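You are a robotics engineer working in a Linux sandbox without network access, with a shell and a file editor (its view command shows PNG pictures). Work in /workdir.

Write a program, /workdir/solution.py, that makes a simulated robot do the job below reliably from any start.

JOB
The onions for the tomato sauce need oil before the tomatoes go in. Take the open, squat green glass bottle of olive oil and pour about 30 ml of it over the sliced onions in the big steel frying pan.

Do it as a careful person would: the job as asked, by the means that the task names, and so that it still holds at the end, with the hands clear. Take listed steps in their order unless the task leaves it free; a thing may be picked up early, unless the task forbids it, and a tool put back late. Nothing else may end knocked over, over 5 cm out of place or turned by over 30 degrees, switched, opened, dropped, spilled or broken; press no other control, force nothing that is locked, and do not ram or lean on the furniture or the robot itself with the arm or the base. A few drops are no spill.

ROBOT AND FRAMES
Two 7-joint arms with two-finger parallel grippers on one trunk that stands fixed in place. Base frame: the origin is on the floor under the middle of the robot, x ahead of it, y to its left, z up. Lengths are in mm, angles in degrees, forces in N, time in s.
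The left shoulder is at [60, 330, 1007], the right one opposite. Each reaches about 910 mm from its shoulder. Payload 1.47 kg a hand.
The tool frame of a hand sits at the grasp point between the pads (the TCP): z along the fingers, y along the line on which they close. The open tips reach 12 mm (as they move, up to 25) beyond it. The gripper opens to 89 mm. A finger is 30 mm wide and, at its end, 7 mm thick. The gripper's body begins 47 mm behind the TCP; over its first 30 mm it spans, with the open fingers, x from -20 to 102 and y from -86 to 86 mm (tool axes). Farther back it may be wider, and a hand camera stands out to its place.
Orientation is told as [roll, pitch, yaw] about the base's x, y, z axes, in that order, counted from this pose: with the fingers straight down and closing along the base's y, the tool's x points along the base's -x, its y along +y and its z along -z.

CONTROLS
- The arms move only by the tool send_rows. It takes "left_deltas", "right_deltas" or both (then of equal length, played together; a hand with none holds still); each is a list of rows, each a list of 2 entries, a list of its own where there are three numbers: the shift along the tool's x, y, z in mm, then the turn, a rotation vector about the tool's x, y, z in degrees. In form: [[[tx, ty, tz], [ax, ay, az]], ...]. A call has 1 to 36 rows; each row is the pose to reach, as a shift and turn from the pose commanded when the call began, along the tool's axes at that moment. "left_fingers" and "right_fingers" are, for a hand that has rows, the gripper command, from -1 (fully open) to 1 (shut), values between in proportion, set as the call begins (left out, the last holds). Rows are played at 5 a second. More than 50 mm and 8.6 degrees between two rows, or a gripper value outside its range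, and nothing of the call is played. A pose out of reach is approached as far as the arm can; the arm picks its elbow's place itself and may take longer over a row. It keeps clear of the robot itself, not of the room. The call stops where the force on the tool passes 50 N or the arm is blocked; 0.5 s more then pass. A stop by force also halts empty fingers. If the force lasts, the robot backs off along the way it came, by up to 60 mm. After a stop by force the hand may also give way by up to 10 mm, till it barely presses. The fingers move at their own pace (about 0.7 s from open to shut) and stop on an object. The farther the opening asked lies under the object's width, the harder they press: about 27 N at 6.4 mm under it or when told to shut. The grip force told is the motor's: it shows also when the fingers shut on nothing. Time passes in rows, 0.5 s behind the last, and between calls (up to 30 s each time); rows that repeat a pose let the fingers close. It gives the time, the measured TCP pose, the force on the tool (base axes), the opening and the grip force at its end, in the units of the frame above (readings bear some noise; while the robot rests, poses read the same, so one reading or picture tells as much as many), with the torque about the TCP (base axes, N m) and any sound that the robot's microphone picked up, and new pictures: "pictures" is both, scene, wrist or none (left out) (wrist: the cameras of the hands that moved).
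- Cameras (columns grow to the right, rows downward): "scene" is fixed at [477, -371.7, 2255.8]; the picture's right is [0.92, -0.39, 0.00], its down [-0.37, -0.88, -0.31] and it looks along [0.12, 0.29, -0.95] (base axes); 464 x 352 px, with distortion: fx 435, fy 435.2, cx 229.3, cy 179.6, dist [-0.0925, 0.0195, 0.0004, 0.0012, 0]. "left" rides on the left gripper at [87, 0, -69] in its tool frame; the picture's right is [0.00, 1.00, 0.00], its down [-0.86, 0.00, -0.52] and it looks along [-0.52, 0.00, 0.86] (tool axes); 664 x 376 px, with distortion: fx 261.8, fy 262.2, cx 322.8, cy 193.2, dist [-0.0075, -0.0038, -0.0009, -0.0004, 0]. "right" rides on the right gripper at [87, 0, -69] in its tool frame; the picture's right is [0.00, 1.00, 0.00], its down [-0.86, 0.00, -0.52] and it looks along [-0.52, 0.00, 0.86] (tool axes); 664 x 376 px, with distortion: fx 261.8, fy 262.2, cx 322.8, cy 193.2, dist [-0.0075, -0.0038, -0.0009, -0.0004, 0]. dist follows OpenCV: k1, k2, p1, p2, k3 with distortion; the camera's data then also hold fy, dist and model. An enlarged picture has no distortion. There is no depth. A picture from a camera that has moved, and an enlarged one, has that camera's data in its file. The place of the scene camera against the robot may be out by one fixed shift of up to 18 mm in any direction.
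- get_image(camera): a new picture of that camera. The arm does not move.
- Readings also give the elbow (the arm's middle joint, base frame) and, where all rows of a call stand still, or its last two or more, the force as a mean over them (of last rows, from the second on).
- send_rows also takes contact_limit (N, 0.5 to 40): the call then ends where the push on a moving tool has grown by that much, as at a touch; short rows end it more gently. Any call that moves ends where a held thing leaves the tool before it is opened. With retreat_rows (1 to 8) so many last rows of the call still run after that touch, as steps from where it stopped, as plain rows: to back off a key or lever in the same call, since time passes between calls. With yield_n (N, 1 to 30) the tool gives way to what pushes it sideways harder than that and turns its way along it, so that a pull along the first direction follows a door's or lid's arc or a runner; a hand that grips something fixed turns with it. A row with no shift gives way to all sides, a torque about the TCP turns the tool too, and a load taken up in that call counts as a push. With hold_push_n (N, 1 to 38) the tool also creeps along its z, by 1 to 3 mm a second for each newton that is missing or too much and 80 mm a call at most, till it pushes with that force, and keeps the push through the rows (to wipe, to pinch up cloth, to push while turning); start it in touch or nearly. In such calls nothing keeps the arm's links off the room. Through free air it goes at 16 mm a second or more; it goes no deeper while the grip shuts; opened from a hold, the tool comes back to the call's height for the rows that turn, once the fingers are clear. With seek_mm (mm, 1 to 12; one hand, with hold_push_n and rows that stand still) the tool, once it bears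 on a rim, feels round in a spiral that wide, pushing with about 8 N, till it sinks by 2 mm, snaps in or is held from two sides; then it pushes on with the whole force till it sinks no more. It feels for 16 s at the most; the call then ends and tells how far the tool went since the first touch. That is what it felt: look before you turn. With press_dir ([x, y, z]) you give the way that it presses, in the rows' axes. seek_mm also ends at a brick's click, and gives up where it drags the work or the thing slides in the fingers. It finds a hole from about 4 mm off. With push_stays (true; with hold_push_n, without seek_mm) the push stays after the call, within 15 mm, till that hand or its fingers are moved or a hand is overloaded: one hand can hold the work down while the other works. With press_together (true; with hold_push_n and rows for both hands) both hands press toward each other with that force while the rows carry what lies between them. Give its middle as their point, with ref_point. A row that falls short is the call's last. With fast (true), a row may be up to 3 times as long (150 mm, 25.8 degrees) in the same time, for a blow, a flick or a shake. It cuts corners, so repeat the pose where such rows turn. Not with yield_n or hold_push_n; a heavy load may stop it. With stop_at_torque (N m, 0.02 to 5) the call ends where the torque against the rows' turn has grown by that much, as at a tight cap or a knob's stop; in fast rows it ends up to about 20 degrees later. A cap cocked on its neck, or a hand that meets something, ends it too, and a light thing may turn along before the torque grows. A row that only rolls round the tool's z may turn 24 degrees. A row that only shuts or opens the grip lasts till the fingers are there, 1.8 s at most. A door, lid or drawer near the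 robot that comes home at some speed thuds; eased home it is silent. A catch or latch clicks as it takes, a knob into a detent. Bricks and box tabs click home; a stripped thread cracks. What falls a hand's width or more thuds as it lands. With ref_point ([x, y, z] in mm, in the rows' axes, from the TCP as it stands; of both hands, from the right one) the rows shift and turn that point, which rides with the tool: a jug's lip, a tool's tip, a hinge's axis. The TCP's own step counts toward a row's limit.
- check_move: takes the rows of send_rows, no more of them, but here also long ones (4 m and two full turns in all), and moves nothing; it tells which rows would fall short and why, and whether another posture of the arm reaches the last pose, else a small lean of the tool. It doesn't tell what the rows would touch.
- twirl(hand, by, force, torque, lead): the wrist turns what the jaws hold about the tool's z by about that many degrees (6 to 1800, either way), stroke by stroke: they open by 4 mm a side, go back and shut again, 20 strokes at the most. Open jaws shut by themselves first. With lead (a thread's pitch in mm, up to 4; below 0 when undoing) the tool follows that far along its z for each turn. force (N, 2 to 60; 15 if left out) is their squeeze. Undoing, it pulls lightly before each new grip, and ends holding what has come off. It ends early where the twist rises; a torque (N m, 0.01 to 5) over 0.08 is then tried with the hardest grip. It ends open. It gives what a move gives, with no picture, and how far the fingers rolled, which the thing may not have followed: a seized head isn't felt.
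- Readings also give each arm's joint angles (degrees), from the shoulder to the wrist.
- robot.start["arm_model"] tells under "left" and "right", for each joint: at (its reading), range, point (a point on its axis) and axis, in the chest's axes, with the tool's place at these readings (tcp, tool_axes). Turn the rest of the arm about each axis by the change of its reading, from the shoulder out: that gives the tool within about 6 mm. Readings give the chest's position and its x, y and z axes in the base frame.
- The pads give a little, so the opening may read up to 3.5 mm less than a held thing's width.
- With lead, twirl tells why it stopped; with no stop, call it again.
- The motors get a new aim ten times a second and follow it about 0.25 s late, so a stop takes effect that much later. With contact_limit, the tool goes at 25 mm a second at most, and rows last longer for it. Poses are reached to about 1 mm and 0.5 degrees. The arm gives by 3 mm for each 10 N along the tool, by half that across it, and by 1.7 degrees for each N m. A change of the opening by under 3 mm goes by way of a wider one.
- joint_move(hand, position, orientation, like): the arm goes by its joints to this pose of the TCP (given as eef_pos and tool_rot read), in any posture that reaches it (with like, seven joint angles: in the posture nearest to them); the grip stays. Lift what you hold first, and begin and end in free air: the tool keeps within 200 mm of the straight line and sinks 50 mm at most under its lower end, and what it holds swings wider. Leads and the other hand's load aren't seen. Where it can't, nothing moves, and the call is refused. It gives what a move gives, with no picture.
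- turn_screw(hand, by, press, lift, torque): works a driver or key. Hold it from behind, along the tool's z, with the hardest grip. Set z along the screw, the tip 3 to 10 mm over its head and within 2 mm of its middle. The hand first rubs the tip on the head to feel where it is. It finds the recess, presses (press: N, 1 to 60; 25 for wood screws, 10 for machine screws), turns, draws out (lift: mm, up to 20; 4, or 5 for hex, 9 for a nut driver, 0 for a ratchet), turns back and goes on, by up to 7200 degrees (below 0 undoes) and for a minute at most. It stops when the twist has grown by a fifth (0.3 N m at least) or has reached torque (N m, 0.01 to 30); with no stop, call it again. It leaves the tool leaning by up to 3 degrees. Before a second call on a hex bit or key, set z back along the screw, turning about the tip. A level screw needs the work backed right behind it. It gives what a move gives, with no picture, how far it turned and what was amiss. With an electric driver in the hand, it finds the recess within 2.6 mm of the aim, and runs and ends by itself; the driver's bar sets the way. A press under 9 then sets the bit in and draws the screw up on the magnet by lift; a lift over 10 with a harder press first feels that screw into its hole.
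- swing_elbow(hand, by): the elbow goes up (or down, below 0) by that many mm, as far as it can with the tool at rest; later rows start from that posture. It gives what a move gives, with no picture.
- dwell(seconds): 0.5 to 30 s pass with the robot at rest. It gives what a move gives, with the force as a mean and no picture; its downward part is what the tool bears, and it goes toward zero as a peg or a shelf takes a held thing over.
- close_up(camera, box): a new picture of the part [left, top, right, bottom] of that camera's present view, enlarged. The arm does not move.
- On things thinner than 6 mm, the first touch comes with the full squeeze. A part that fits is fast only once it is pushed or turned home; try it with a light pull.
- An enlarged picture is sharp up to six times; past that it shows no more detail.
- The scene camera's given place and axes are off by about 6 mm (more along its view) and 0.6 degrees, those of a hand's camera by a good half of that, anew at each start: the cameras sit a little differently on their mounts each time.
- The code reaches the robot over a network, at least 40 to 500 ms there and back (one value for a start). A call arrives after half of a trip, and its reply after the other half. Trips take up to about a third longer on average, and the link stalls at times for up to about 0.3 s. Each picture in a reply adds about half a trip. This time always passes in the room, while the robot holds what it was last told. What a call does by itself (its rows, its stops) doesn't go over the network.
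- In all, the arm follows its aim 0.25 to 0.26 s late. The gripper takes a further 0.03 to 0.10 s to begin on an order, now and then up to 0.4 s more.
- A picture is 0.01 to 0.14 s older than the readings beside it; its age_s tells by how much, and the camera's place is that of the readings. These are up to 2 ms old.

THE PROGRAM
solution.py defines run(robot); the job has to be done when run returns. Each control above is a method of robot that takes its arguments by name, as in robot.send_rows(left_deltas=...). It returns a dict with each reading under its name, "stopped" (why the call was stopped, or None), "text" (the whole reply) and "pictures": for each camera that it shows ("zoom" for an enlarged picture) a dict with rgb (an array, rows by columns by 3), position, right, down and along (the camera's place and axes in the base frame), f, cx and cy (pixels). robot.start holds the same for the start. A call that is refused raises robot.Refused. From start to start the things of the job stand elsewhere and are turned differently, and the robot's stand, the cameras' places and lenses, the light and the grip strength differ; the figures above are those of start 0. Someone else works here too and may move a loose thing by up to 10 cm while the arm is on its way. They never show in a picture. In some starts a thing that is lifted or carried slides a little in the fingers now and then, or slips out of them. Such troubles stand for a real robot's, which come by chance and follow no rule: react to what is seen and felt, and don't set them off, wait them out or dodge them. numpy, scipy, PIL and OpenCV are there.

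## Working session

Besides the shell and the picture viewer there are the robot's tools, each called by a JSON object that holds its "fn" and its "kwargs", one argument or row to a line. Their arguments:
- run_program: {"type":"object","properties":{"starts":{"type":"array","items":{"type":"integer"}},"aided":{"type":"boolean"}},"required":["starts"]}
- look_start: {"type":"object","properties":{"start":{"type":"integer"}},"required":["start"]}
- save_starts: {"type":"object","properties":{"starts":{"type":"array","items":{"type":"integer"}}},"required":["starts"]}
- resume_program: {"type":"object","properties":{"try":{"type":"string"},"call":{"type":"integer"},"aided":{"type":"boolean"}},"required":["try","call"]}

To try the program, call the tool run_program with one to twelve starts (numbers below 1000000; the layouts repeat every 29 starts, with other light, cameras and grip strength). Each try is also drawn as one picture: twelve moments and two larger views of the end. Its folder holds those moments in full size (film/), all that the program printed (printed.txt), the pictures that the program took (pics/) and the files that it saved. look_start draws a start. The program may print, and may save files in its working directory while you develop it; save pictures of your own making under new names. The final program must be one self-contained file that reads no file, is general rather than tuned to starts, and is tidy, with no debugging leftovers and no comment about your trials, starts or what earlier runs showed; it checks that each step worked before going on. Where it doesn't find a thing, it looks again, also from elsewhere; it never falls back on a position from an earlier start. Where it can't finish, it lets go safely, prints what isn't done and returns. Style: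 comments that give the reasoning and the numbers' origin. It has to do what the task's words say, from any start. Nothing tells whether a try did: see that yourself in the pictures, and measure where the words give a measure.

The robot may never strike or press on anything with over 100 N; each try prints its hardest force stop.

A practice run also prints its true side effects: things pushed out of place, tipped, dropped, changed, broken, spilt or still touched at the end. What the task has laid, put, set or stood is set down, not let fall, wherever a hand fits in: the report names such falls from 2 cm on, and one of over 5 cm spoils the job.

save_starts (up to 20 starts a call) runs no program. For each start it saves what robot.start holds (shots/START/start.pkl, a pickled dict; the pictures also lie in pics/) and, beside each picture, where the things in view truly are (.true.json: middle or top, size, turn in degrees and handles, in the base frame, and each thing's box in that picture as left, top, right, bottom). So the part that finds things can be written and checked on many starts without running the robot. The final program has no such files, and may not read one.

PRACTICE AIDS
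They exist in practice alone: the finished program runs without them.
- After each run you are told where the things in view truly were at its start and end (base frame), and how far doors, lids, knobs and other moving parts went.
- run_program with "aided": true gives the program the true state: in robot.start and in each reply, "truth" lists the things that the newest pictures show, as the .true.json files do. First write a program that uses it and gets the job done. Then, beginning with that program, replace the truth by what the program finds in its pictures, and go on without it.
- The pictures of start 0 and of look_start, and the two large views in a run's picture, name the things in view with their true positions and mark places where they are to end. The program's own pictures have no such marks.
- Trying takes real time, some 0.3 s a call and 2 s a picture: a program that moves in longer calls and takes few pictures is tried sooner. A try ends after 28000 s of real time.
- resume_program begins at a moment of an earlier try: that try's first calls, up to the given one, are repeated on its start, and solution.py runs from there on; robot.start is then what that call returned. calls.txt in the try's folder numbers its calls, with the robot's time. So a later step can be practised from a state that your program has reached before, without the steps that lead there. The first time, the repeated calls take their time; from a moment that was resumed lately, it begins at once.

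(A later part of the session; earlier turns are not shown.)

View /workdir/dev/m0.png

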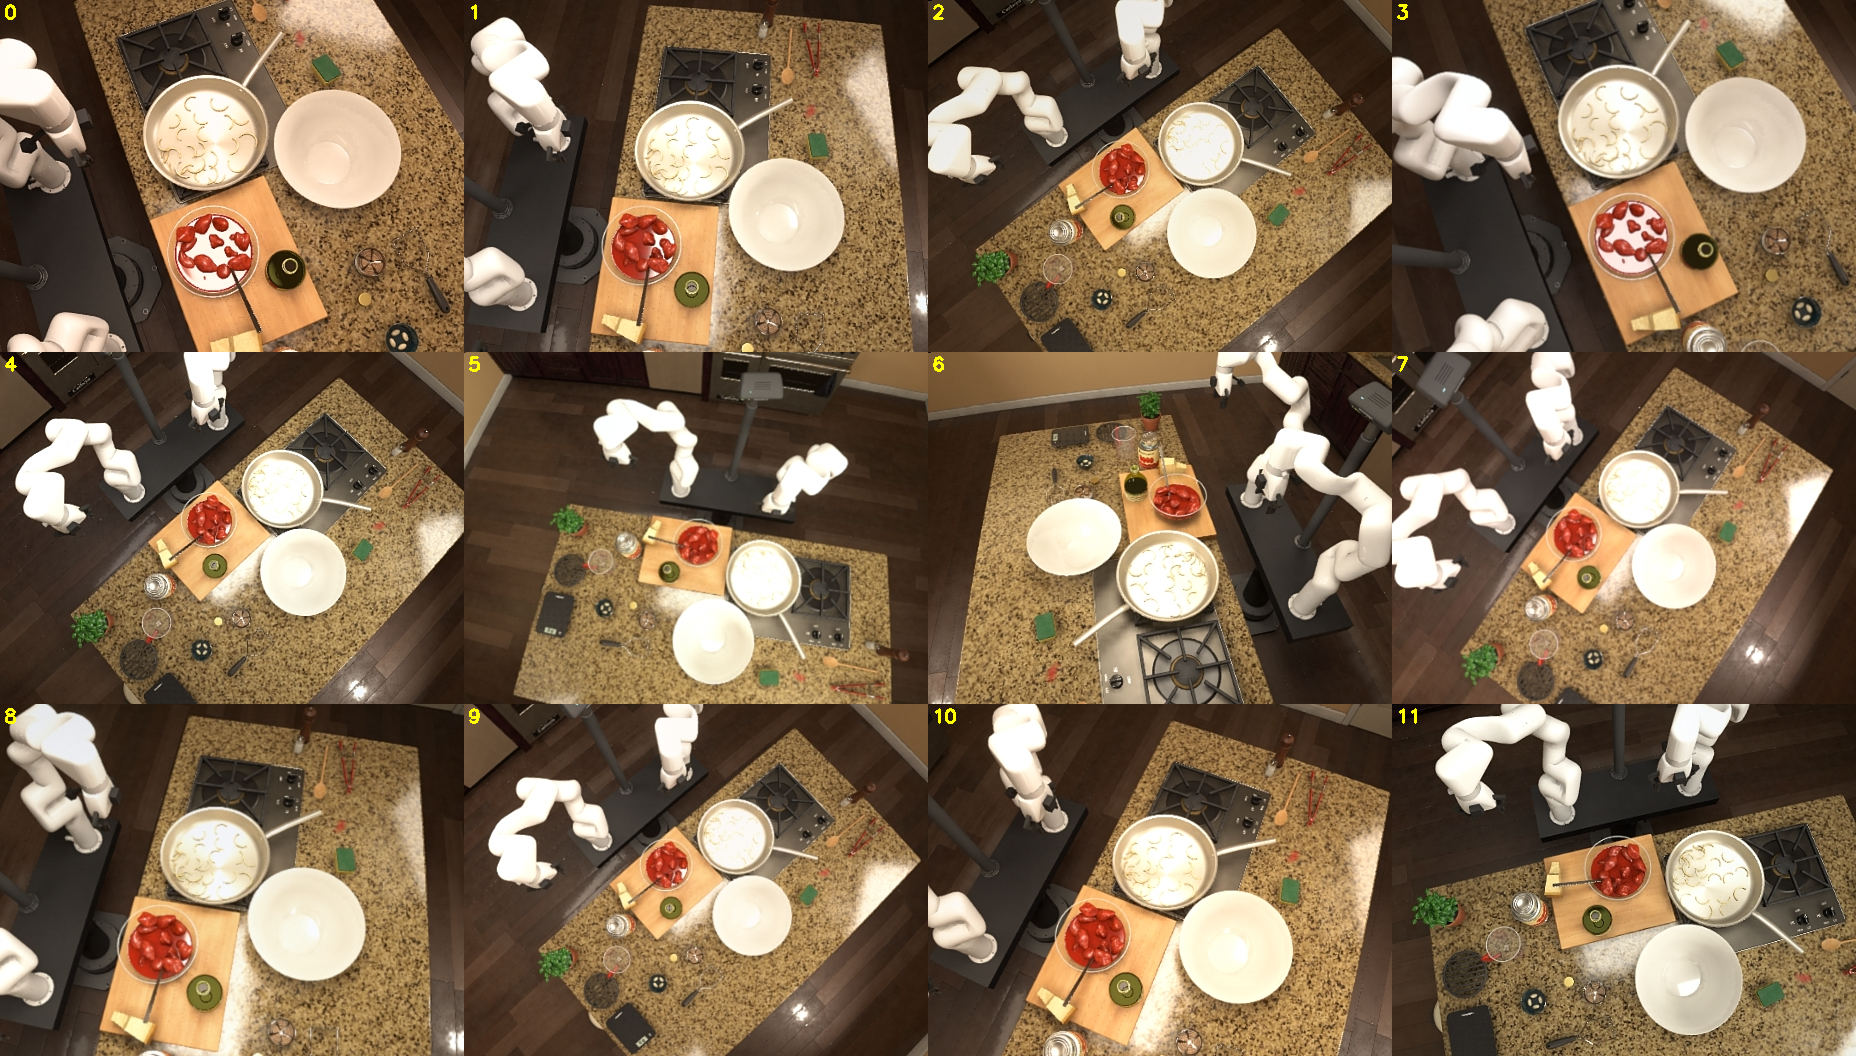

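View /workdir/dev/m1.png

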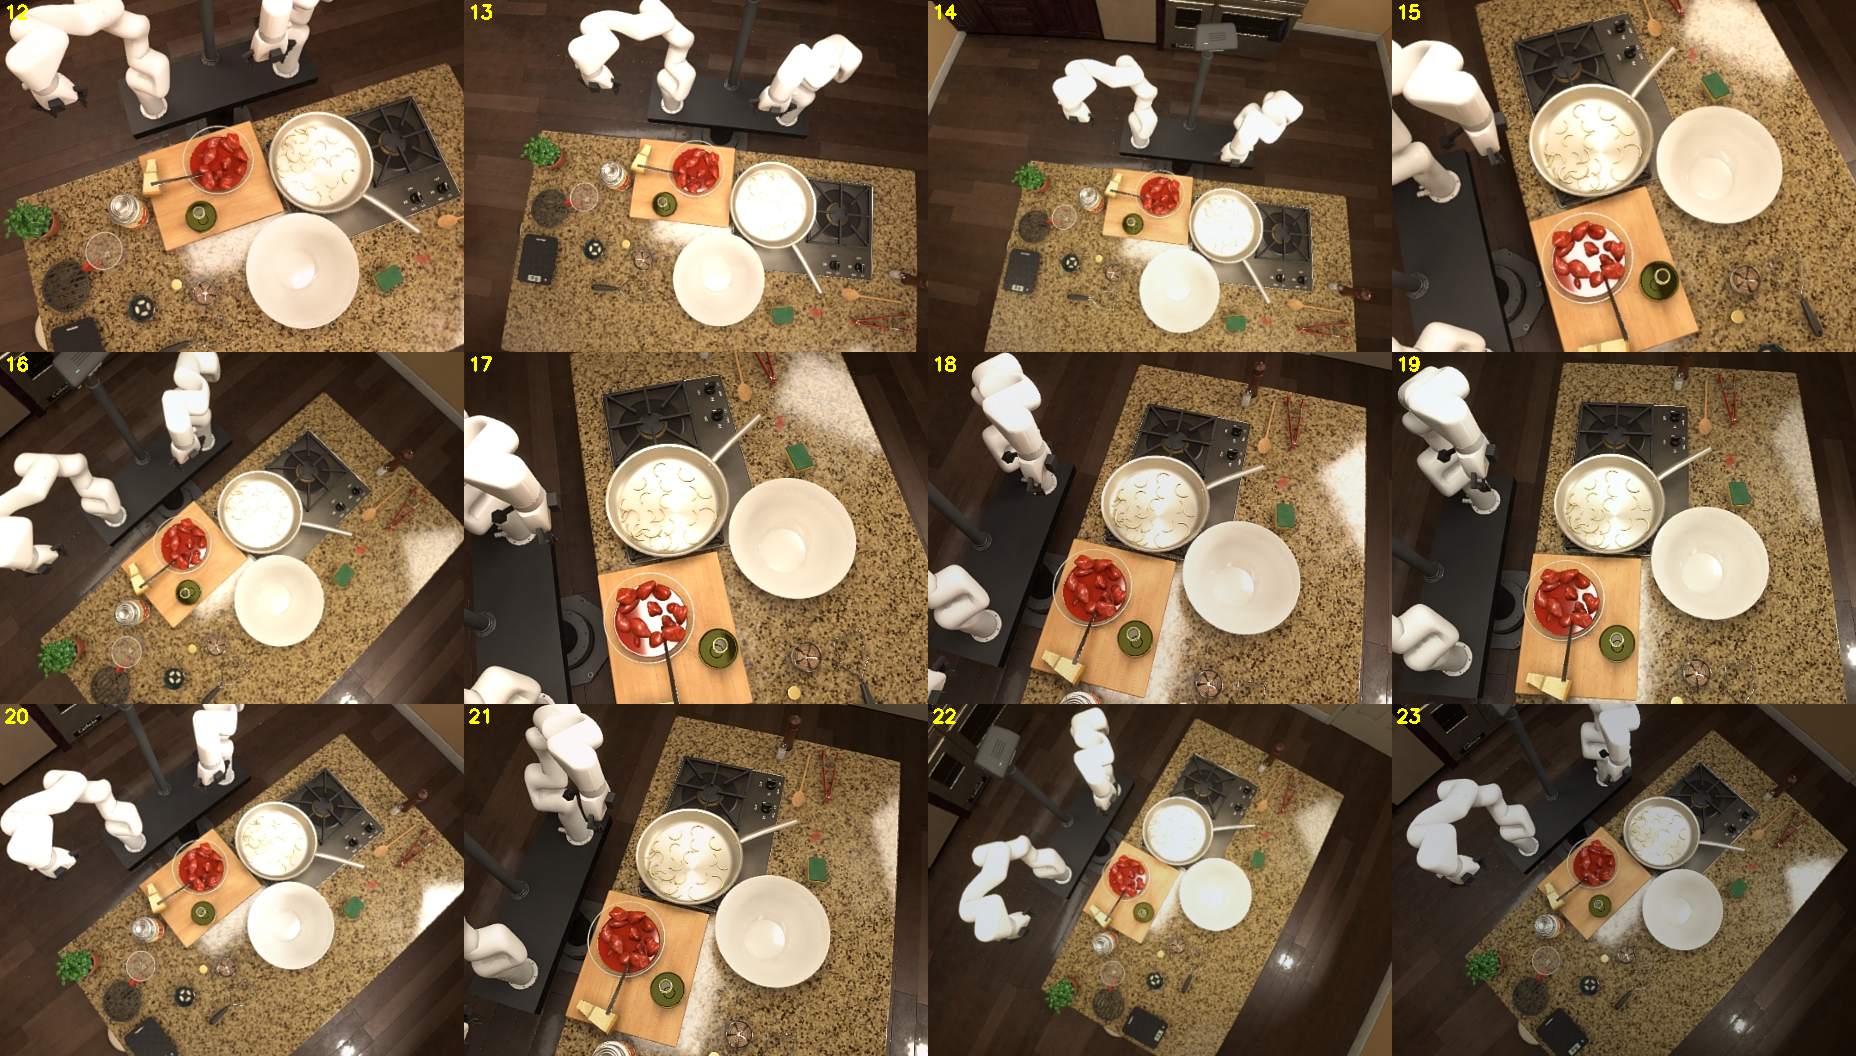

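View /workdir/dev/m2.png

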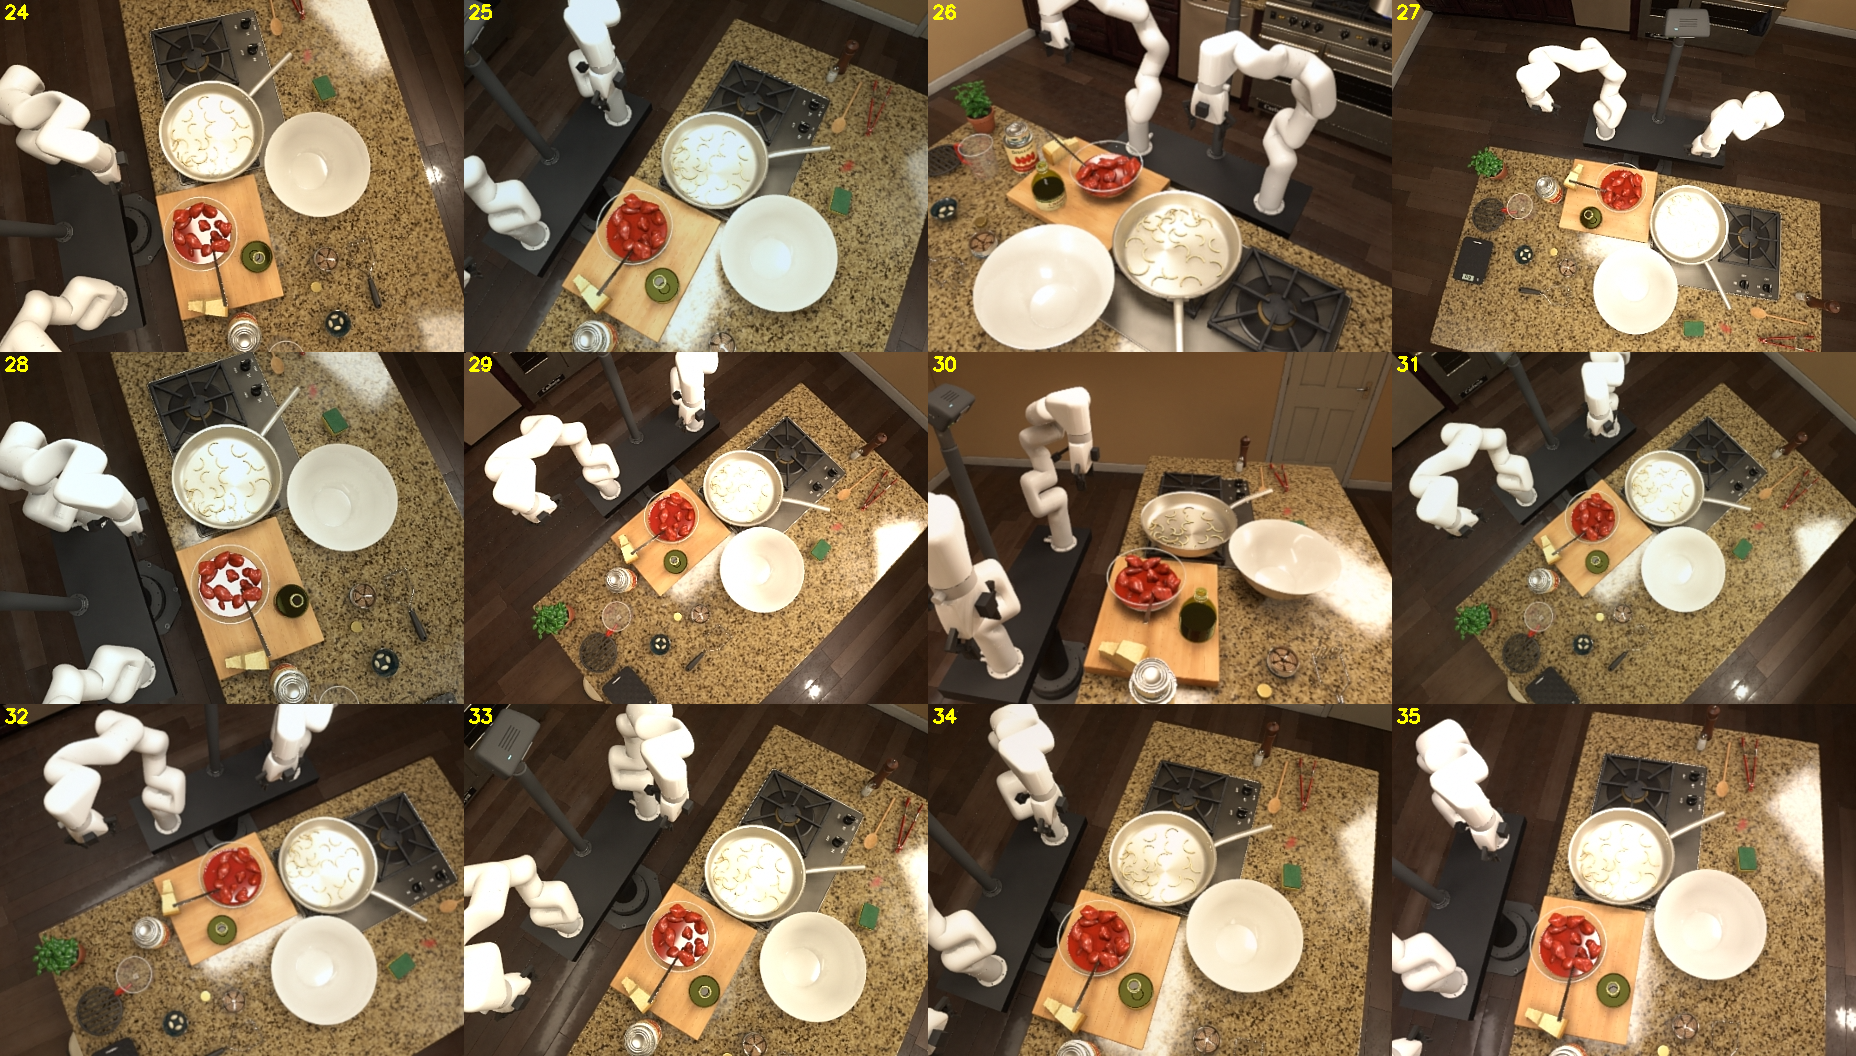

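```bash
cd /workdir; python3 -c "
import json,pickle,numpy as np
for i in range(40):
    T={}
    for c in ['scene','left','right']:
        for t in json.load(open(f'shots/{i}/pics/000_{c}.true.json'))['things']:
            T[(t['name'],tuple(t['centre']))]=t
    d=pickle.load(open(f'shots/{i}/start.pkl','rb'))
    print(i,'chest',d['chest position'],'L',d['left_eef_pos'],'R',d['right_eef_pos'],d['left_tool_rot'],'cam',d['pictures']['scene']['position'],d['pictures']['scene']['f'])
    on=np.array([k[1] for k in T if k[0]=='onion slice'])
    print('    onions',len(on),on.mean(0).round() if len(on) else '')
    for k,t in T.items():
        if k[0] not in('onion slice','peeled tomato'): print('   ',k,t.get('size'),t.get('yaw'),t.get('foot_top_z'),t.get('handles',''))
"
```

```text
0 chest [0.1, 0.0, 1007.0] L [299.1, 114.6, 1312.7] R [247.7, -556.0, 1316.1] [0.0, 0.0, 0.0] cam [ 477.  -371.7 2255.8] 435.0
    onions 10 [517. 114. 996.]
    ('olive oil bottle', (668.0, -318.0, 1065.0)) [110.0, 108.0, 170.0] 175.0 [980.0, 1150.0] 
    ('frying pan', (710.0, 211.0, 1033.0)) [602.0, 382.0, 96.0] 32.0 [985.0, 1081.0] [[888.0, 323.0, 1065.0]]
    ('tuna can', (564.0, -557.0, 1103.0)) [85.0, 85.0, 40.0] 152.0 [1083.0, 1123.0] 
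    ('parmesan chunk', (467.0, -445.0, 1013.0)) [137.0, 62.0, 67.0] 166.0 [980.0, 1047.0] 
1 chest [-0.0, 0.0, 1007.0] L [308.4, 86.7, 1260.0] R [265.1, -540.1, 1312.0] [0.0, 0.0, 0.0] cam [ 733.1 -372.9 2282.3] 388.3
    onions 8 [558. 152. 996.]
    ('olive oil bottle', (718.0, -268.0, 1065.0)) [110.0, 108.0, 170.0] 175.0 [980.0, 1150.0] 
    ('frying pan', (760.0, 261.0, 1033.0)) [602.0, 382.0, 96.0] 32.0 [985.0, 1081.0] [[938.0, 373.0, 1065.0]]
2 chest [-0.1, -0.1, 1006.9] L [299.7, 113.3, 1287.1] R [264.7, -540.6, 1280.1] [0.0, 0.0, 0.1] cam [ 772.4 -129.8 2320.4] 292.8
    onions 8 [508. 152. 996.]
    ('olive oil bottle', (668.0, -268.0, 1065.0)) [110.0, 108.0, 170.0] 175.0 [980.0, 1150.0] 
    ('frying pan', (710.0, 261.0, 1033.0)) [602.0, 382.0, 96.0] 32.0 [985.0, 1081.0] [[888.0, 373.0, 1065.0]]
    ('tuna can', (564.0, -506.0, 1103.0)) [85.0, 85.0, 40.0] 152.0 [1083.0, 1123.0] 
    ('parmesan chunk', (467.0, -395.0, 1013.0)) [137.0, 62.0, 67.0] 166.0 [980.0, 1047.0] 
3 chest [0.2, 0.1, 1007.0] L [313.3, 66.6, 1260.1] R [248.1, -555.8, 1314.5] [0.0, 0.0, 0.0] cam [ 438.3 -287.3 2273.7] 414.4
    onions 10 [517. 115. 996.]
    ('olive oil bottle', (668.0, -318.0, 1065.0)) [110.0, 108.0, 170.0] 175.0 [980.0, 1150.0] 
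    ('frying pan', (710.0, 212.0, 1033.0)) [602.0, 382.0, 96.0] 32.0 [985.0, 1081.0] [[888.0, 323.0, 1065.0]]
4 chest [-0.0, 0.2, 1007.0] L [307.8, 88.8, 1298.7] R [265.4, -539.9, 1260.1] [-0.2, -0.1, 0.0] cam [ 823.2 -265.8 2303.7] 282.6
    onions 7 [560. 154. 996.]
    ('olive oil bottle', (718.0, -268.0, 1065.0)) [110.0, 108.0, 170.0] 175.0 [980.0, 1150.0] 
    ('frying pan', (760.0, 261.0, 1033.0)) [602.0, 382.0, 96.0] 32.0 [985.0, 1081.0] [[938.0, 373.0, 1065.0]]
    ('tuna can', (614.0, -507.0, 1103.0)) [85.0, 85.0, 40.0] 152.0 [1083.0, 1123.0] 
    ('parmesan chunk', (517.0, -396.0, 1013.0)) [137.0, 62.0, 67.0] 166.0 [980.0, 1047.0] 
5 chest [-0.0, 0.1, 1007.1] L [361.1, 151.7, 1260.0] R [264.7, -540.7, 1315.2] [0.0, 0.0, 0.0] cam [ 825.1 -118.8 2320.2] 254.3
    onions 12 [524. 176. 996.]
    ('olive oil bottle', (668.0, -268.0, 1065.0)) [110.0, 108.0, 170.0] 175.0 [980.0, 1150.0] 
    ('frying pan', (710.0, 261.0, 1033.0)) [602.0, 382.0, 96.0] 32.0 [985.0, 1081.0] [[888.0, 373.0, 1065.0]]
6 chest [0.2, 0.1, 1007.1] L [302.9, 104.5, 1259.9] R [265.3, -539.8, 1260.0] [-0.1, 0.0, 0.0] cam [ 796.2  754.6 2072.6] 315.1
    onions 8 [558. 152. 996.]
    ('olive oil bottle', (718.0, -268.0, 1065.0)) [110.0, 108.0, 170.0] 175.0 [980.0, 1150.0] 
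    ('frying pan', (760.0, 262.0, 1033.0)) [602.0, 382.0, 96.0] 32.0 [985.0, 1081.0] [[938.0, 373.0, 1065.0]]
    ('tuna can', (614.0, -506.0, 1103.0)) [85.0, 85.0, 40.0] 152.0 [1083.0, 1123.0] 
    ('parmesan chunk', (517.0, -395.0, 1013.0)) [137.0, 62.0, 67.0] 166.0 [980.0, 1047.0] 
7 chest [0.0, 0.0, 1006.9] L [309.5, 82.9, 1260.0] R [264.5, -540.7, 1260.0] [0.0, 0.0, 0.0] cam [ 769.7 -175.9 2311.8] 278.4
    onions 8 [508. 152. 996.]
    ('olive oil bottle', (668.0, -268.0, 1065.0)) [110.0, 108.0, 170.0] 175.0 [980.0, 1150.0] 
    ('frying pan', (710.0, 261.0, 1033.0)) [602.0, 382.0, 96.0] 32.0 [985.0, 1081.0] [[888.0, 373.0, 1065.0]]
    ('tuna can', (564.0, -507.0, 1103.0)) [85.0, 85.0, 40.0] 152.0 [1083.0, 1123.0] 
    ('parmesan chunk', (467.0, -396.0, 1013.0)) [137.0, 62.0, 67.0] 166.0 [980.0, 1047.0] 
8 chest [-0.1, -0.2, 1007.0] L [352.7, 170.4, 1260.1] R [265.4, -540.0, 1259.9] [0.0, 0.0, 0.0] cam [ 804.1 -420.8 2252.2] 389.4
    onions 11 [569. 176. 995.]
    ('olive oil bottle', (718.0, -268.0, 1065.0)) [110.0, 108.0, 170.0] 175.0 [980.0, 1150.0] 
    ('frying pan', (760.0, 262.0, 1033.0)) [602.0, 382.0, 96.0] 32.0 [985.0, 1081.0] [[938.0, 373.0, 1065.0]]
    ('tuna can', (614.0, -506.0, 1103.0)) [85.0, 85.0, 40.0] 152.0 [1083.0, 1123.0] 
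9 chest [-0.1, -0.1, 1007.0] L [305.6, 96.6, 1259.9] R [264.7, -540.9, 1260.0] [0.0, 0.0, 0.0] cam [ 728.3 -199.6 2310.6] 262.6
    onions 8 [508. 152. 996.]
    ('olive oil bottle', (668.0, -268.0, 1065.0)) [110.0, 108.0, 170.0] 175.0 [980.0, 1150.0] 
    ('frying pan', (710.0, 261.0, 1033.0)) [602.0, 382.0, 96.0] 32.0 [985.0, 1081.0] [[888.0, 373.0, 1065.0]]
    ('tuna can', (564.0, -506.0, 1103.0)) [85.0, 85.0, 40.0] 152.0 [1083.0, 1123.0] 
    ('parmesan chunk', (467.0, -395.0, 1013.0)) [137.0, 62.0, 67.0] 166.0 [980.0, 1047.0] 
10 chest [0.0, 0.1, 1006.8] L [307.0, 91.9, 1287.8] R [265.4, -540.0, 1260.2] [-0.1, 0.1, 0.1] cam [ 840.1 -346.5 2276.6] 373.5
    onions 7 [552. 156. 996.]
    ('olive oil bottle', (718.0, -268.0, 1065.0)) [110.0, 108.0, 170.0] 175.0 [980.0, 1150.0] 
    ('frying pan', (760.0, 261.0, 1033.0)) [602.0, 382.0, 96.0] 32.0 [985.0, 1081.0] [[938.0, 373.0, 1065.0]]
    ('tuna can', (614.0, -507.0, 1103.0)) [85.0, 85.0, 40.0] 152.0 [1083.0, 1123.0] 
    ('parmesan chunk', (517.0, -396.0, 1013.0)) [137.0, 62.0, 67.0] 166.0 [980.0, 1047.0] 
11 chest [-0.0, -0.1, 1006.9] L [309.0, 84.4, 1260.0] R [264.6, -540.7, 1259.9] [0.0, 0.0, 0.0] cam [ 874.3 -220.4 2287.9] 337.1
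    onions 8 [508. 152. 996.]
    ('olive oil bottle', (668.0, -268.0, 1065.0)) [110.0, 108.0, 170.0] 175.0 [980.0, 1150.0] 
    ('frying pan', (710.0, 261.0, 1033.0)) [602.0, 382.0, 96.0] 32.0 [985.0, 1081.0] [[888.0, 373.0, 1065.0]]
    ('tuna can', (564.0, -506.0, 1103.0)) [85.0, 85.0, 40.0] 152.0 [1083.0, 1123.0] 
    ('parmesan chunk', (467.0, -395.0, 1013.0)) [137.0, 62.0, 67.0] 166.0 [980.0, 1047.0] 
12 chest [-0.2, -0.1, 1007.1] L [309.8, 81.6, 1287.9] R [264.5, -540.6, 1304.1] [0.0, 0.0, 0.0] cam [ 870.2 -235.5 2289.5] 361.3
    onions 8 [508. 152. 996.]
    ('olive oil bottle', (668.0, -268.0, 1065.0)) [110.0, 108.0, 170.0] 175.0 [980.0, 1150.0] 
    ('frying pan', (710.0, 261.0, 1033.0)) [602.0, 382.0, 96.0] 32.0 [985.0, 1081.0] [[888.0, 373.0, 1065.0]]
    ('tuna can', (564.0, -506.0, 1103.0)) [85.0, 85.0, 40.0] 152.0 [1083.0, 1123.0] 
13 chest [-0.0, -0.1, 1007.0] L [304.1, 100.7, 1290.7] R [264.7, -540.7, 1260.1] [0.0, 0.0, 0.0] cam [ 784.1 -118.5 2319.4] 296.1
    onions 8 [508. 152. 996.]
    ('olive oil bottle', (668.0, -268.0, 1065.0)) [110.0, 108.0, 170.0] 175.0 [980.0, 1150.0] 
    ('frying pan', (710.0, 261.0, 1033.0)) [602.0, 382.0, 96.0] 32.0 [985.0, 1081.0] [[888.0, 373.0, 1065.0]]
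    ('tuna can', (564.0, -506.0, 1103.0)) [85.0, 85.0, 40.0] 152.0 [1083.0, 1123.0] 
    ('parmesan chunk', (467.0, -395.0, 1013.0)) [137.0, 62.0, 67.0] 166.0 [980.0, 1047.0] 
14 chest [-0.0, 0.1, 1007.1] L [362.6, 147.5, 1260.0] R [264.6, -540.8, 1295.5] [0.0, 0.0, 0.0] cam [ 809.6 -124.6 2319.1] 251.4
    onions 11 [523. 165. 996.]
    ('olive oil bottle', (668.0, -268.0, 1065.0)) [110.0, 108.0, 170.0] 175.0 [980.0, 1150.0] 
    ('frying pan', (710.0, 261.0, 1033.0)) [602.0, 382.0, 96.0] 32.0 [985.0, 1081.0] [[888.0, 373.0, 1065.0]]
15 chest [0.1, 0.1, 1007.1] L [358.0, 158.1, 1260.0] R [264.5, -540.8, 1260.1] [0.0, 0.0, 0.1] cam [ 522.1 -374.5 2252. ] 435.0
    onions 11 [523. 165. 996.]
    ('olive oil bottle', (668.0, -268.0, 1065.0)) [110.0, 108.0, 170.0] 175.0 [980.0, 1150.0] 
    ('frying pan', (710.0, 261.0, 1033.0)) [602.0, 382.0, 96.0] 32.0 [985.0, 1081.0] [[888.0, 373.0, 1065.0]]
    ('tuna can', (564.0, -507.0, 1103.0)) [85.0, 85.0, 40.0] 152.0 [1083.0, 1123.0] 
16 chest [0.1, -0.1, 1007.1] L [306.8, 91.8, 1260.0] R [264.7, -540.7, 1259.9] [0.0, 0.0, 0.1] cam [ 753.8 -114.7 2322.4] 292.7
    onions 8 [508. 152. 996.]
    ('olive oil bottle', (668.0, -268.0, 1065.0)) [110.0, 108.0, 170.0] 175.0 [980.0, 1150.0] 
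    ('frying pan', (710.0, 261.0, 1033.0)) [602.0, 382.0, 96.0] 32.0 [985.0, 1081.0] [[888.0, 373.0, 1065.0]]
    ('tuna can', (564.0, -506.0, 1103.0)) [85.0, 85.0, 40.0] 152.0 [1083.0, 1123.0] 
    ('parmesan chunk', (467.0, -395.0, 1013.0)) [137.0, 62.0, 67.0] 166.0 [980.0, 1047.0] 
17 chest [0.1, -0.1, 1007.0] L [304.0, 101.1, 1259.9] R [264.6, -540.6, 1290.6] [0.0, 0.0, 0.0] cam [ 587.3 -366.9 2264.5] 434.9
    onions 9 [514. 155. 996.]
    ('olive oil bottle', (668.0, -268.0, 1065.0)) [110.0, 108.0, 170.0] 175.0 [980.0, 1150.0] 
    ('frying pan', (710.0, 261.0, 1033.0)) [602.0, 382.0, 96.0] 32.0 [985.0, 1081.0] [[888.0, 373.0, 1065.0]]
    ('tuna can', (564.0, -507.0, 1103.0)) [85.0, 85.0, 40.0] 152.0 [1083.0, 1123.0] 
18 chest [-0.2, 0.1, 1007.0] L [307.3, 90.7, 1260.0] R [264.4, -541.0, 1259.6] [0.0, 0.0, 0.0] cam [ 773.  -414.1 2240.3] 383.0
    onions 8 [508. 152. 996.]
    ('olive oil bottle', (668.0, -268.0, 1065.0)) [110.0, 108.0, 170.0] 175.0 [980.0, 1150.0] 
    ('frying pan', (710.0, 261.0, 1033.0)) [602.0, 382.0, 96.0] 32.0 [985.0, 1081.0] [[888.0, 373.0, 1065.0]]
    ('tuna can', (564.0, -507.0, 1103.0)) [85.0, 85.0, 40.0] 152.0 [1083.0, 1123.0] 
    ('parmesan chunk', (467.0, -396.0, 1013.0)) [137.0, 62.0, 67.0] 166.0 [980.0, 1047.0] 
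19 chest [0.0, 0.1, 1006.9] L [288.4, 139.0, 1318.9] R [264.7, -540.7, 1260.1] [0.0, 0.0, 0.1] cam [ 678.8 -399.2 2252. ] 392.3
    onions 8 [508. 152. 996.]
    ('olive oil bottle', (668.0, -268.0, 1065.0)) [110.0, 108.0, 170.0] 175.0 [980.0, 1150.0] 
    ('frying pan', (710.0, 261.0, 1033.0)) [602.0, 382.0, 96.0] 32.0 [985.0, 1081.0] [[888.0, 373.0, 1065.0]]
    ('tuna can', (564.0, -506.0, 1103.0)) [85.0, 85.0, 40.0] 152.0 [1083.0, 1123.0] 
    ('parmesan chunk', (467.0, -395.0, 1013.0)) [137.0, 62.0, 67.0] 166.0 [980.0, 1047.0] 
    ('whole tomato can', (567.0, -508.0, 1011.0)) [110.0, 110.0, 143.0] 152.0 [940.0, 1083.0] 
20 chest [-0.1, 0.1, 1006.8] L [306.4, 93.7, 1260.0] R [264.5, -540.8, 1314.6] [0.0, 0.0, 0.0] cam [ 815.9 -225.9 2302.1] 285.2
    onions 8 [508. 152. 996.]
    ('olive oil bottle', (668.0, -268.0, 1065.0)) [110.0, 108.0, 170.0] 175.0 [980.0, 1150.0] 
    ('frying pan', (710.0, 261.0, 1033.0)) [602.0, 382.0, 96.0] 32.0 [985.0, 1081.0] [[888.0, 373.0, 1065.0]]
    ('tuna can', (564.0, -507.0, 1103.0)) [85.0, 85.0, 40.0] 152.0 [1083.0, 1123.0] 
21 chest [-0.0, 0.0, 1007.1] L [357.0, 161.1, 1260.0] R [264.5, -540.9, 1320.5] [-0.1, 0.0, 0.0] cam [ 766.8 -375.3 2263.6] 377.3
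    onions 12 [524. 175. 996.]
    ('olive oil bottle', (668.0, -268.0, 1065.0)) [110.0, 108.0, 170.0] 175.0 [980.0, 1150.0] 
    ('frying pan', (710.0, 261.0, 1033.0)) [602.0, 382.0, 96.0] 32.0 [985.0, 1081.0] [[888.0, 373.0, 1065.0]]
22 chest [-0.1, 0.1, 1006.9] L [304.8, 98.9, 1260.1] R [264.6, -540.6, 1293.5] [0.0, 0.0, 0.0] cam [ 715.7 -182.8 2317.3] 242.9
    onions 8 [508. 152. 996.]
    ('olive oil bottle', (668.0, -268.0, 1065.0)) [110.0, 108.0, 170.0] 175.0 [980.0, 1150.0] 
    ('frying pan', (710.0, 261.0, 1033.0)) [602.0, 382.0, 96.0] 32.0 [985.0, 1081.0] [[888.0, 373.0, 1065.0]]
    ('tuna can', (564.0, -506.0, 1103.0)) [85.0, 85.0, 40.0] 152.0 [1083.0, 1123.0] 
23 chest [0.0, -0.0, 1006.9] L [354.9, 165.5, 1259.9] R [264.5, -541.0, 1292.8] [0.0, 0.0, 0.0] cam [ 813.8 -272.3 2288. ] 264.8
    onions 12 [524. 175. 996.]
    ('olive oil bottle', (668.0, -268.0, 1065.0)) [110.0, 108.0, 170.0] 175.0 [980.0, 1150.0] 
    ('frying pan', (710.0, 261.0, 1033.0)) [602.0, 382.0, 96.0] 32.0 [985.0, 1081.0] [[888.0, 373.0, 1065.0]]
24 chest [0.1, -0.3, 1007.1] L [309.8, 81.4, 1259.7] R [264.5, -540.9, 1259.9] [0.0, 0.0, 0.0] cam [ 575.7 -182.  2311.9] 365.8
    onions 8 [508. 152. 996.]
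    ('olive oil bottle', (668.0, -268.0, 1065.0)) [110.0, 108.0, 170.0] 175.0 [980.0, 1150.0] 
    ('frying pan', (710.0, 261.0, 1033.0)) [602.0, 382.0, 96.0] 32.0 [985.0, 1081.0] [[888.0, 373.0, 1065.0]]
    ('tuna can', (564.0, -507.0, 1103.0)) [85.0, 85.0, 40.0] 152.0 [1083.0, 1123.0] 
    ('parmesan chunk', (467.0, -396.0, 1013.0)) [137.0, 62.0, 67.0] 166.0 [980.0, 1047.0] 
25 chest [0.1, -0.1, 1007.1] L [288.6, 139.3, 1296.7] R [264.5, -540.8, 1298.9] [0.0, 0.0, 0.0] cam [ 819.3 -343.6 2265.6] 376.4
    onions 9 [514. 155. 996.]
    ('olive oil bottle', (668.0, -268.0, 1065.0)) [110.0, 108.0, 170.0] 175.0 [980.0, 1150.0] 
    ('frying pan', (710.0, 261.0, 1033.0)) [602.0, 382.0, 96.0] 32.0 [985.0, 1081.0] [[888.0, 373.0, 1065.0]]
    ('tuna can', (564.0, -507.0, 1103.0)) [85.0, 85.0, 40.0] 152.0 [1083.0, 1123.0] 
    ('parmesan chunk', (467.0, -396.0, 1013.0)) [137.0, 62.0, 67.0] 166.0 [980.0, 1047.0] 
26 chest [0.2, 0.1, 1006.9] L [362.8, 147.7, 1260.2] R [264.7, -540.7, 1260.1] [0.0, 0.0, 0.1] cam [1232.1  549.7 2022.3] 403.5
    onions 11 [523. 165. 996.]
    ('olive oil bottle', (668.0, -268.0, 1065.0)) [110.0, 108.0, 170.0] 175.0 [980.0, 1150.0] 
    ('frying pan', (710.0, 261.0, 1033.0)) [602.0, 382.0, 96.0] 32.0 [985.0, 1081.0] [[888.0, 373.0, 1065.0]]
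    ('tuna can', (564.0, -506.0, 1103.0)) [85.0, 85.0, 40.0] 152.0 [1083.0, 1123.0] 
27 chest [0.0, 0.1, 1006.8] L [354.4, 167.2, 1259.8] R [264.9, -540.7, 1260.0] [0.0, 0.0, 0.1] cam [ 834.2 -102.5 2315. ] 264.6
    onions 12 [524. 176. 996.]
    ('olive oil bottle', (668.0, -268.0, 1065.0)) [110.0, 108.0, 170.0] 175.0 [980.0, 1150.0] 
    ('frying pan', (710.0, 261.0, 1033.0)) [602.0, 382.0, 96.0] 32.0 [985.0, 1081.0] [[888.0, 373.0, 1065.0]]
    ('tuna can', (564.0, -506.0, 1103.0)) [85.0, 85.0, 40.0] 152.0 [1083.0, 1123.0] 
28 chest [0.1, 0.0, 1006.9] L [308.1, 87.9, 1260.1] R [264.9, -540.8, 1260.0] [0.0, 0.0, 0.0] cam [ 456.8 -230.4 2285.5] 377.1
    onions 8 [508. 152. 996.]
    ('olive oil bottle', (668.0, -268.0, 1065.0)) [110.0, 108.0, 170.0] 175.0 [980.0, 1150.0] 
    ('frying pan', (710.0, 261.0, 1033.0)) [602.0, 382.0, 96.0] 32.0 [985.0, 1081.0] [[888.0, 373.0, 1065.0]]
    ('tuna can', (564.0, -506.0, 1103.0)) [85.0, 85.0, 40.0] 152.0 [1083.0, 1123.0] 
    ('parmesan chunk', (467.0, -395.0, 1013.0)) [137.0, 62.0, 67.0] 166.0 [980.0, 1047.0] 
29 chest [-0.1, 0.1, 1007.0] L [300.8, 110.2, 1259.9] R [247.4, -556.1, 1295.7] [0.0, 0.0, 0.0] cam [ 786.9 -310.7 2279.9] 273.6
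    onions 10 [517. 114. 996.]
    ('olive oil bottle', (668.0, -318.0, 1065.0)) [110.0, 108.0, 170.0] 175.0 [980.0, 1150.0] 
    ('frying pan', (710.0, 211.0, 1033.0)) [602.0, 382.0, 96.0] 32.0 [985.0, 1081.0] [[888.0, 323.0, 1065.0]]
    ('tuna can', (564.0, -557.0, 1103.0)) [85.0, 85.0, 40.0] 152.0 [1083.0, 1123.0] 
30 chest [-0.1, -0.0, 1007.0] L [307.6, 90.1, 1260.1] R [265.2, -540.0, 1260.1] [0.0, 0.0, 0.0] cam [ 668.1 -912.5 1856.5] 345.5
    onions 7 [560. 154. 996.]
    ('olive oil bottle', (718.0, -268.0, 1065.0)) [110.0, 108.0, 170.0] 175.0 [980.0, 1150.0] 
    ('frying pan', (760.0, 261.0, 1033.0)) [602.0, 382.0, 96.0] 32.0 [985.0, 1081.0] [[938.0, 373.0, 1065.0]]
    ('tuna can', (614.0, -507.0, 1103.0)) [85.0, 85.0, 40.0] 152.0 [1083.0, 1123.0] 
    ('parmesan chunk', (517.0, -396.0, 1013.0)) [137.0, 62.0, 67.0] 166.0 [980.0, 1047.0] 
31 chest [0.3, 0.1, 1007.0] L [304.7, 98.8, 1260.2] R [264.4, -540.8, 1259.8] [0.0, 0.0, 0.0] cam [ 810.6 -250.3 2291.2] 276.9
    onions 8 [508. 152. 996.]
    ('olive oil bottle', (668.0, -268.0, 1065.0)) [110.0, 108.0, 170.0] 175.0 [980.0, 1150.0] 
    ('frying pan', (710.0, 261.0, 1033.0)) [602.0, 382.0, 96.0] 32.0 [985.0, 1081.0] [[888.0, 373.0, 1065.0]]
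    ('tuna can', (564.0, -507.0, 1103.0)) [85.0, 85.0, 40.0] 152.0 [1083.0, 1123.0] 
    ('parmesan chunk', (467.0, -396.0, 1013.0)) [137.0, 62.0, 67.0] 166.0 [980.0, 1047.0] 
32 chest [-0.1, 0.1, 1007.1] L [315.4, 55.6, 1260.0] R [247.7, -555.9, 1260.0] [0.0, 0.0, 0.0] cam [ 756.  -331.  2274.1] 337.0
    onions 8 [508. 102. 996.]
    ('olive oil bottle', (668.0, -318.0, 1065.0)) [110.0, 108.0, 170.0] 175.0 [980.0, 1150.0] 
    ('frying pan', (710.0, 211.0, 1033.0)) [602.0, 382.0, 96.0] 32.0 [985.0, 1081.0] [[888.0, 323.0, 1065.0]]
    ('tuna can', (564.0, -557.0, 1103.0)) [85.0, 85.0, 40.0] 152.0 [1083.0, 1123.0] 
    ('parmesan chunk', (467.0, -445.0, 1013.0)) [137.0, 62.0, 67.0] 166.0 [980.0, 1047.0] 
33 chest [-0.0, -0.1, 1007.1] L [355.9, 163.7, 1259.9] R [265.3, -540.2, 1260.2] [0.0, 0.0, 0.0] cam [ 677.6 -266.8 2311.3] 350.6
    onions 11 [569. 176. 995.]
    ('olive oil bottle', (718.0, -268.0, 1065.0)) [110.0, 108.0, 170.0] 175.0 [980.0, 1150.0] 
    ('frying pan', (760.0, 261.0, 1033.0)) [602.0, 382.0, 96.0] 32.0 [985.0, 1081.0] [[938.0, 373.0, 1065.0]]
34 chest [-0.2, -0.2, 1007.0] L [297.9, 118.1, 1260.1] R [264.7, -540.7, 1260.1] [0.0, 0.0, 0.0] cam [ 787.6 -403.1 2243.4] 380.3
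    onions 8 [508. 152. 996.]
    ('olive oil bottle', (668.0, -268.0, 1065.0)) [110.0, 108.0, 170.0] 175.0 [980.0, 1150.0] 
    ('frying pan', (710.0, 261.0, 1033.0)) [602.0, 382.0, 96.0] 32.0 [985.0, 1081.0] [[888.0, 373.0, 1065.0]]
    ('tuna can', (564.0, -506.0, 1103.0)) [85.0, 85.0, 40.0] 152.0 [1083.0, 1123.0] 
    ('parmesan chunk', (467.0, -395.0, 1013.0)) [137.0, 62.0, 67.0] 166.0 [980.0, 1047.0] 
35 chest [0.0, 0.0, 1006.9] L [309.9, 81.8, 1260.1] R [265.2, -540.0, 1260.2] [0.0, 0.0, 0.0] cam [ 761.6 -345.9 2284.8] 376.8
    onions 7 [552. 157. 996.]
    ('olive oil bottle', (718.0, -268.0, 1065.0)) [110.0, 108.0, 170.0] 175.0 [980.0, 1150.0] 
    ('frying pan', (760.0, 262.0, 1033.0)) [602.0, 382.0, 96.0] 32.0 [985.0, 1081.0] [[938.0, 373.0, 1065.0]]
    ('tuna can', (614.0, -506.0, 1103.0)) [85.0, 85.0, 40.0] 152.0 [1083.0, 1123.0] 
    ('parmesan chunk', (517.0, -395.0, 1013.0)) [137.0, 62.0, 67.0] 166.0 [980.0, 1047.0] 
36 chest [0.2, 0.0, 1006.9] L [307.8, 89.4, 1260.1] R [264.8, -540.7, 1259.9] [0.0, 0.0, 0.0] cam [ 457.1 -338.5 2254.1] 435.0
    onions 8 [508. 152. 996.]
    ('olive oil bottle', (668.0, -268.0, 1065.0)) [110.0, 108.0, 170.0] 175.0 [980.0, 1150.0] 
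    ('frying pan', (710.0, 261.0, 1033.0)) [602.0, 382.0, 96.0] 32.0 [985.0, 1081.0] [[888.0, 373.0, 1065.0]]
    ('tuna can', (564.0, -506.0, 1103.0)) [85.0, 85.0, 40.0] 152.0 [1083.0, 1123.0] 
    ('parmesan chunk', (467.0, -395.0, 1013.0)) [137.0, 62.0, 67.0] 166.0 [980.0, 1047.0] 
37 chest [-0.1, 0.0, 1007.0] L [357.4, 160.2, 1260.0] R [265.3, -540.2, 1307.1] [0.0, 0.0, 0.0] cam [ 783.8 -205.7 2326.2] 276.4
    onions 11 [569. 176. 995.]
    ('olive oil bottle', (718.0, -268.0, 1065.0)) [110.0, 108.0, 170.0] 175.0 [980.0, 1150.0] 
    ('frying pan', (760.0, 261.0, 1033.0)) [602.0, 382.0, 96.0] 32.0 [985.0, 1081.0] [[938.0, 373.0, 1065.0]]
38 chest [-0.1, -0.0, 1007.1] L [302.5, 105.5, 1259.9] R [264.6, -540.8, 1260.0] [0.0, 0.0, 0.0] cam [ 756.8 -394.  2250.2] 380.8
    onions 8 [508. 152. 996.]
    ('olive oil bottle', (668.0, -268.0, 1065.0)) [110.0, 108.0, 170.0] 175.0 [980.0, 1150.0] 
    ('frying pan', (710.0, 261.0, 1033.0)) [602.0, 382.0, 96.0] 32.0 [985.0, 1081.0] [[888.0, 373.0, 1065.0]]
    ('tuna can', (564.0, -506.0, 1103.0)) [85.0, 85.0, 40.0] 152.0 [1083.0, 1123.0] 
    ('parmesan chunk', (467.0, -395.0, 1013.0)) [137.0, 62.0, 67.0] 166.0 [980.0, 1047.0] 
39 chest [0.0, 0.1, 1007.0] L [299.2, 114.9, 1281.4] R [265.5, -540.2, 1300.0] [0.0, 0.0, 0.0] cam [ 565.6 -360.5 2278.5] 435.0
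    onions 8 [558. 152. 996.]
    ('olive oil bottle', (718.0, -268.0, 1065.0)) [110.0, 108.0, 170.0] 175.0 [980.0, 1150.0] 
    ('frying pan', (760.0, 262.0, 1033.0)) [602.0, 382.0, 96.0] 32.0 [985.0, 1081.0] [[938.0, 373.0, 1065.0]]
    ('tuna can', (614.0, -506.0, 1103.0)) [85.0, 85.0, 40.0] 152.0 [1083.0, 1123.0] 
    ('parmesan chunk', (517.0, -395.0, 1013.0)) [137.0, 62.0, 67.0] 166.0 [980.0, 1047.0] 
```

```bash
cd /workdir; cat > dev/lib.py <<'E'
import numpy as np, cv2, pickle
from scipy.spatial.transform import Rotation as Rot, Slerp
R0=np.diag([-1.,1,-1])
def R_of(rpy): return Rot.from_euler('xyz',rpy,degrees=True).as_matrix()@R0
def rpy_of(R): return Rot.from_matrix(R@R0.T).as_euler('xyz',degrees=True)
def rv(axis,deg):
    a=np.array(axis,float); return Rot.from_rotvec(a/np.linalg.norm(a)*np.radians(deg)).as_matrix()
def side_R(head,down,roll=0):
    "fingers toward heading, 'down' degrees under level, camera on top"
    h,d=np.radians([head,down])
    z=np.array([np.cos(h)*np.cos(d),np.sin(h)*np.cos(d),-np.sin(d)])
    x=np.array([np.cos(h)*np.sin(d),np.sin(h)*np.sin(d),np.cos(d)])
    return np.c_[x,np.cross(z,x),z]@rv([0,0,1],roll)
class Arm:
    def __init__(s,robot,hand):
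        s.r=robot;s.h=hand;s.last=robot.start;s.sync()
    def sync(s):
        s.p=np.array(s.last[s.h+'_eef_pos'],float);s.R=R_of(s.last[s.h+'_tool_rot'])
    def rows(s,poses):
        return [[list(map(float,s.R.T@(p-s.p))),list(map(float,Rot.from_matrix(s.R.T@R).as_rotvec(degrees=True)))] for p,R in poses]
    def play(s,poses,fingers=None,**kw):
        pics=kw.pop('pictures',None)
        for i in range(0,len(poses),36):
            ch=poses[i:i+36]
            a={s.h+'_deltas':s.rows(ch)}
            if fingers is not None:a[s.h+'_fingers']=fingers
            if pics and i+36>=len(poses):a['pictures']=pics
            s.last=s.r.send_rows(**a,**kw)
            if s.last['stopped']:
                print('STOP',s.last['stopped']);s.sync();return s.last
            s.p,s.R=ch[-1]
        return s.last
    def line(s,p,R=None,mm=35,deg=6,p0=None,R0=None):
        p0=s.p if p0 is None else p0; R0=s.R if R0 is None else R0
        p=np.array(p,float);R=R0 if R is None else R
        v=Rot.from_matrix(R0.T@R).as_rotvec()
        n=int(max(1,np.ceil(max(np.linalg.norm(p-p0)/mm,np.degrees(np.linalg.norm(v))/deg))))
        return [(p0+(p-p0)*k/n,R0@Rot.from_rotvec(v*k/n).as_matrix()) for k in range(1,n+1)]
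    def go(s,p,R=None,mm=35,deg=6,**kw):
        return s.play(s.line(p,R,mm,deg),**kw)
    def show(s,tag=''):
        L=s.last;h=s.h
        print(tag,'t',L['time'],'p',L[h+'_eef_pos'],'err',(np.array(L[h+'_eef_pos'])-s.p).round(1),'rot',L[h+'_tool_rot'],'F',L[h+'_contact_force'],'T',L[h+'_torque'],'w',L[h+'_width'],'g',L[h+'_grasp_force'],'q',L[h+'_joint angles'])
E
cat > dev/kin.py <<'E'
from lib import *
d=pickle.load(open('/workdir/shots/0/start.pkl','rb'))
class Kin:
    def __init__(s,hand):
        m=d['arm_model'][hand]; s.m=m; s.q0=np.array(m['at']); s.rng=np.array(m['range']); s.c=np.array([0,0,1007.])
    def fk(s,q):
        m=s.m;R=np.eye(3);t=np.zeros(3);P=[];A=[]
        for i in range(7):
            p=np.array(m['point'][i]);a=np.array(m['axis'][i])
            P.append(R@p+t+s.c);A.append(R@a)
            Ri=rv(a,q[i]-s.q0[i]); t=t+R@(p-Ri@p);R=R@Ri
        return R@np.array(m['tcp'])+t+s.c,R@np.array(m['tool_axes']).T,np.array(P),np.array(A)
    def ik(s,p,R,q,n=60):
        q=np.array(q,float)
        for i in range(n):
            pp,RR,P,A=s.fk(q)
            e=np.r_[(p-pp)/300,Rot.from_matrix(R@RR.T).as_rotvec()]
            if np.linalg.norm(e)<1e-4:break
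            J=np.r_[np.cross(A,pp-P).T/300,A.T]
            dq=J.T@np.linalg.solve(J@J.T+1e-3*np.eye(6),e)
            dq*=min(1,.2/np.abs(dq).max())
            q=np.clip(q+np.degrees(dq),s.rng[:,0],s.rng[:,1])
        return q,np.linalg.norm(e)
E
cat > dev/e1.py <<'E'
def run(robot):
    a=Arm(robot,'right')
    s=robot.start['pictures']['scene']
    for t in robot.start['truth']: print(t) if 'bottle' in str(t) else None
    print(type(robot.start['truth']))
    robot.close_up(camera='scene',box=[230,220,310,300])
    robot.close_up(camera='scene',box=[160,180,320,340])
    for i in range(3):
        r=robot.dwell(seconds=[1,5,30][i]); print(r['text'])
    print(r.keys())
E
cat dev/lib.py dev/e1.py > solution.py
```

```text
(no output)
```

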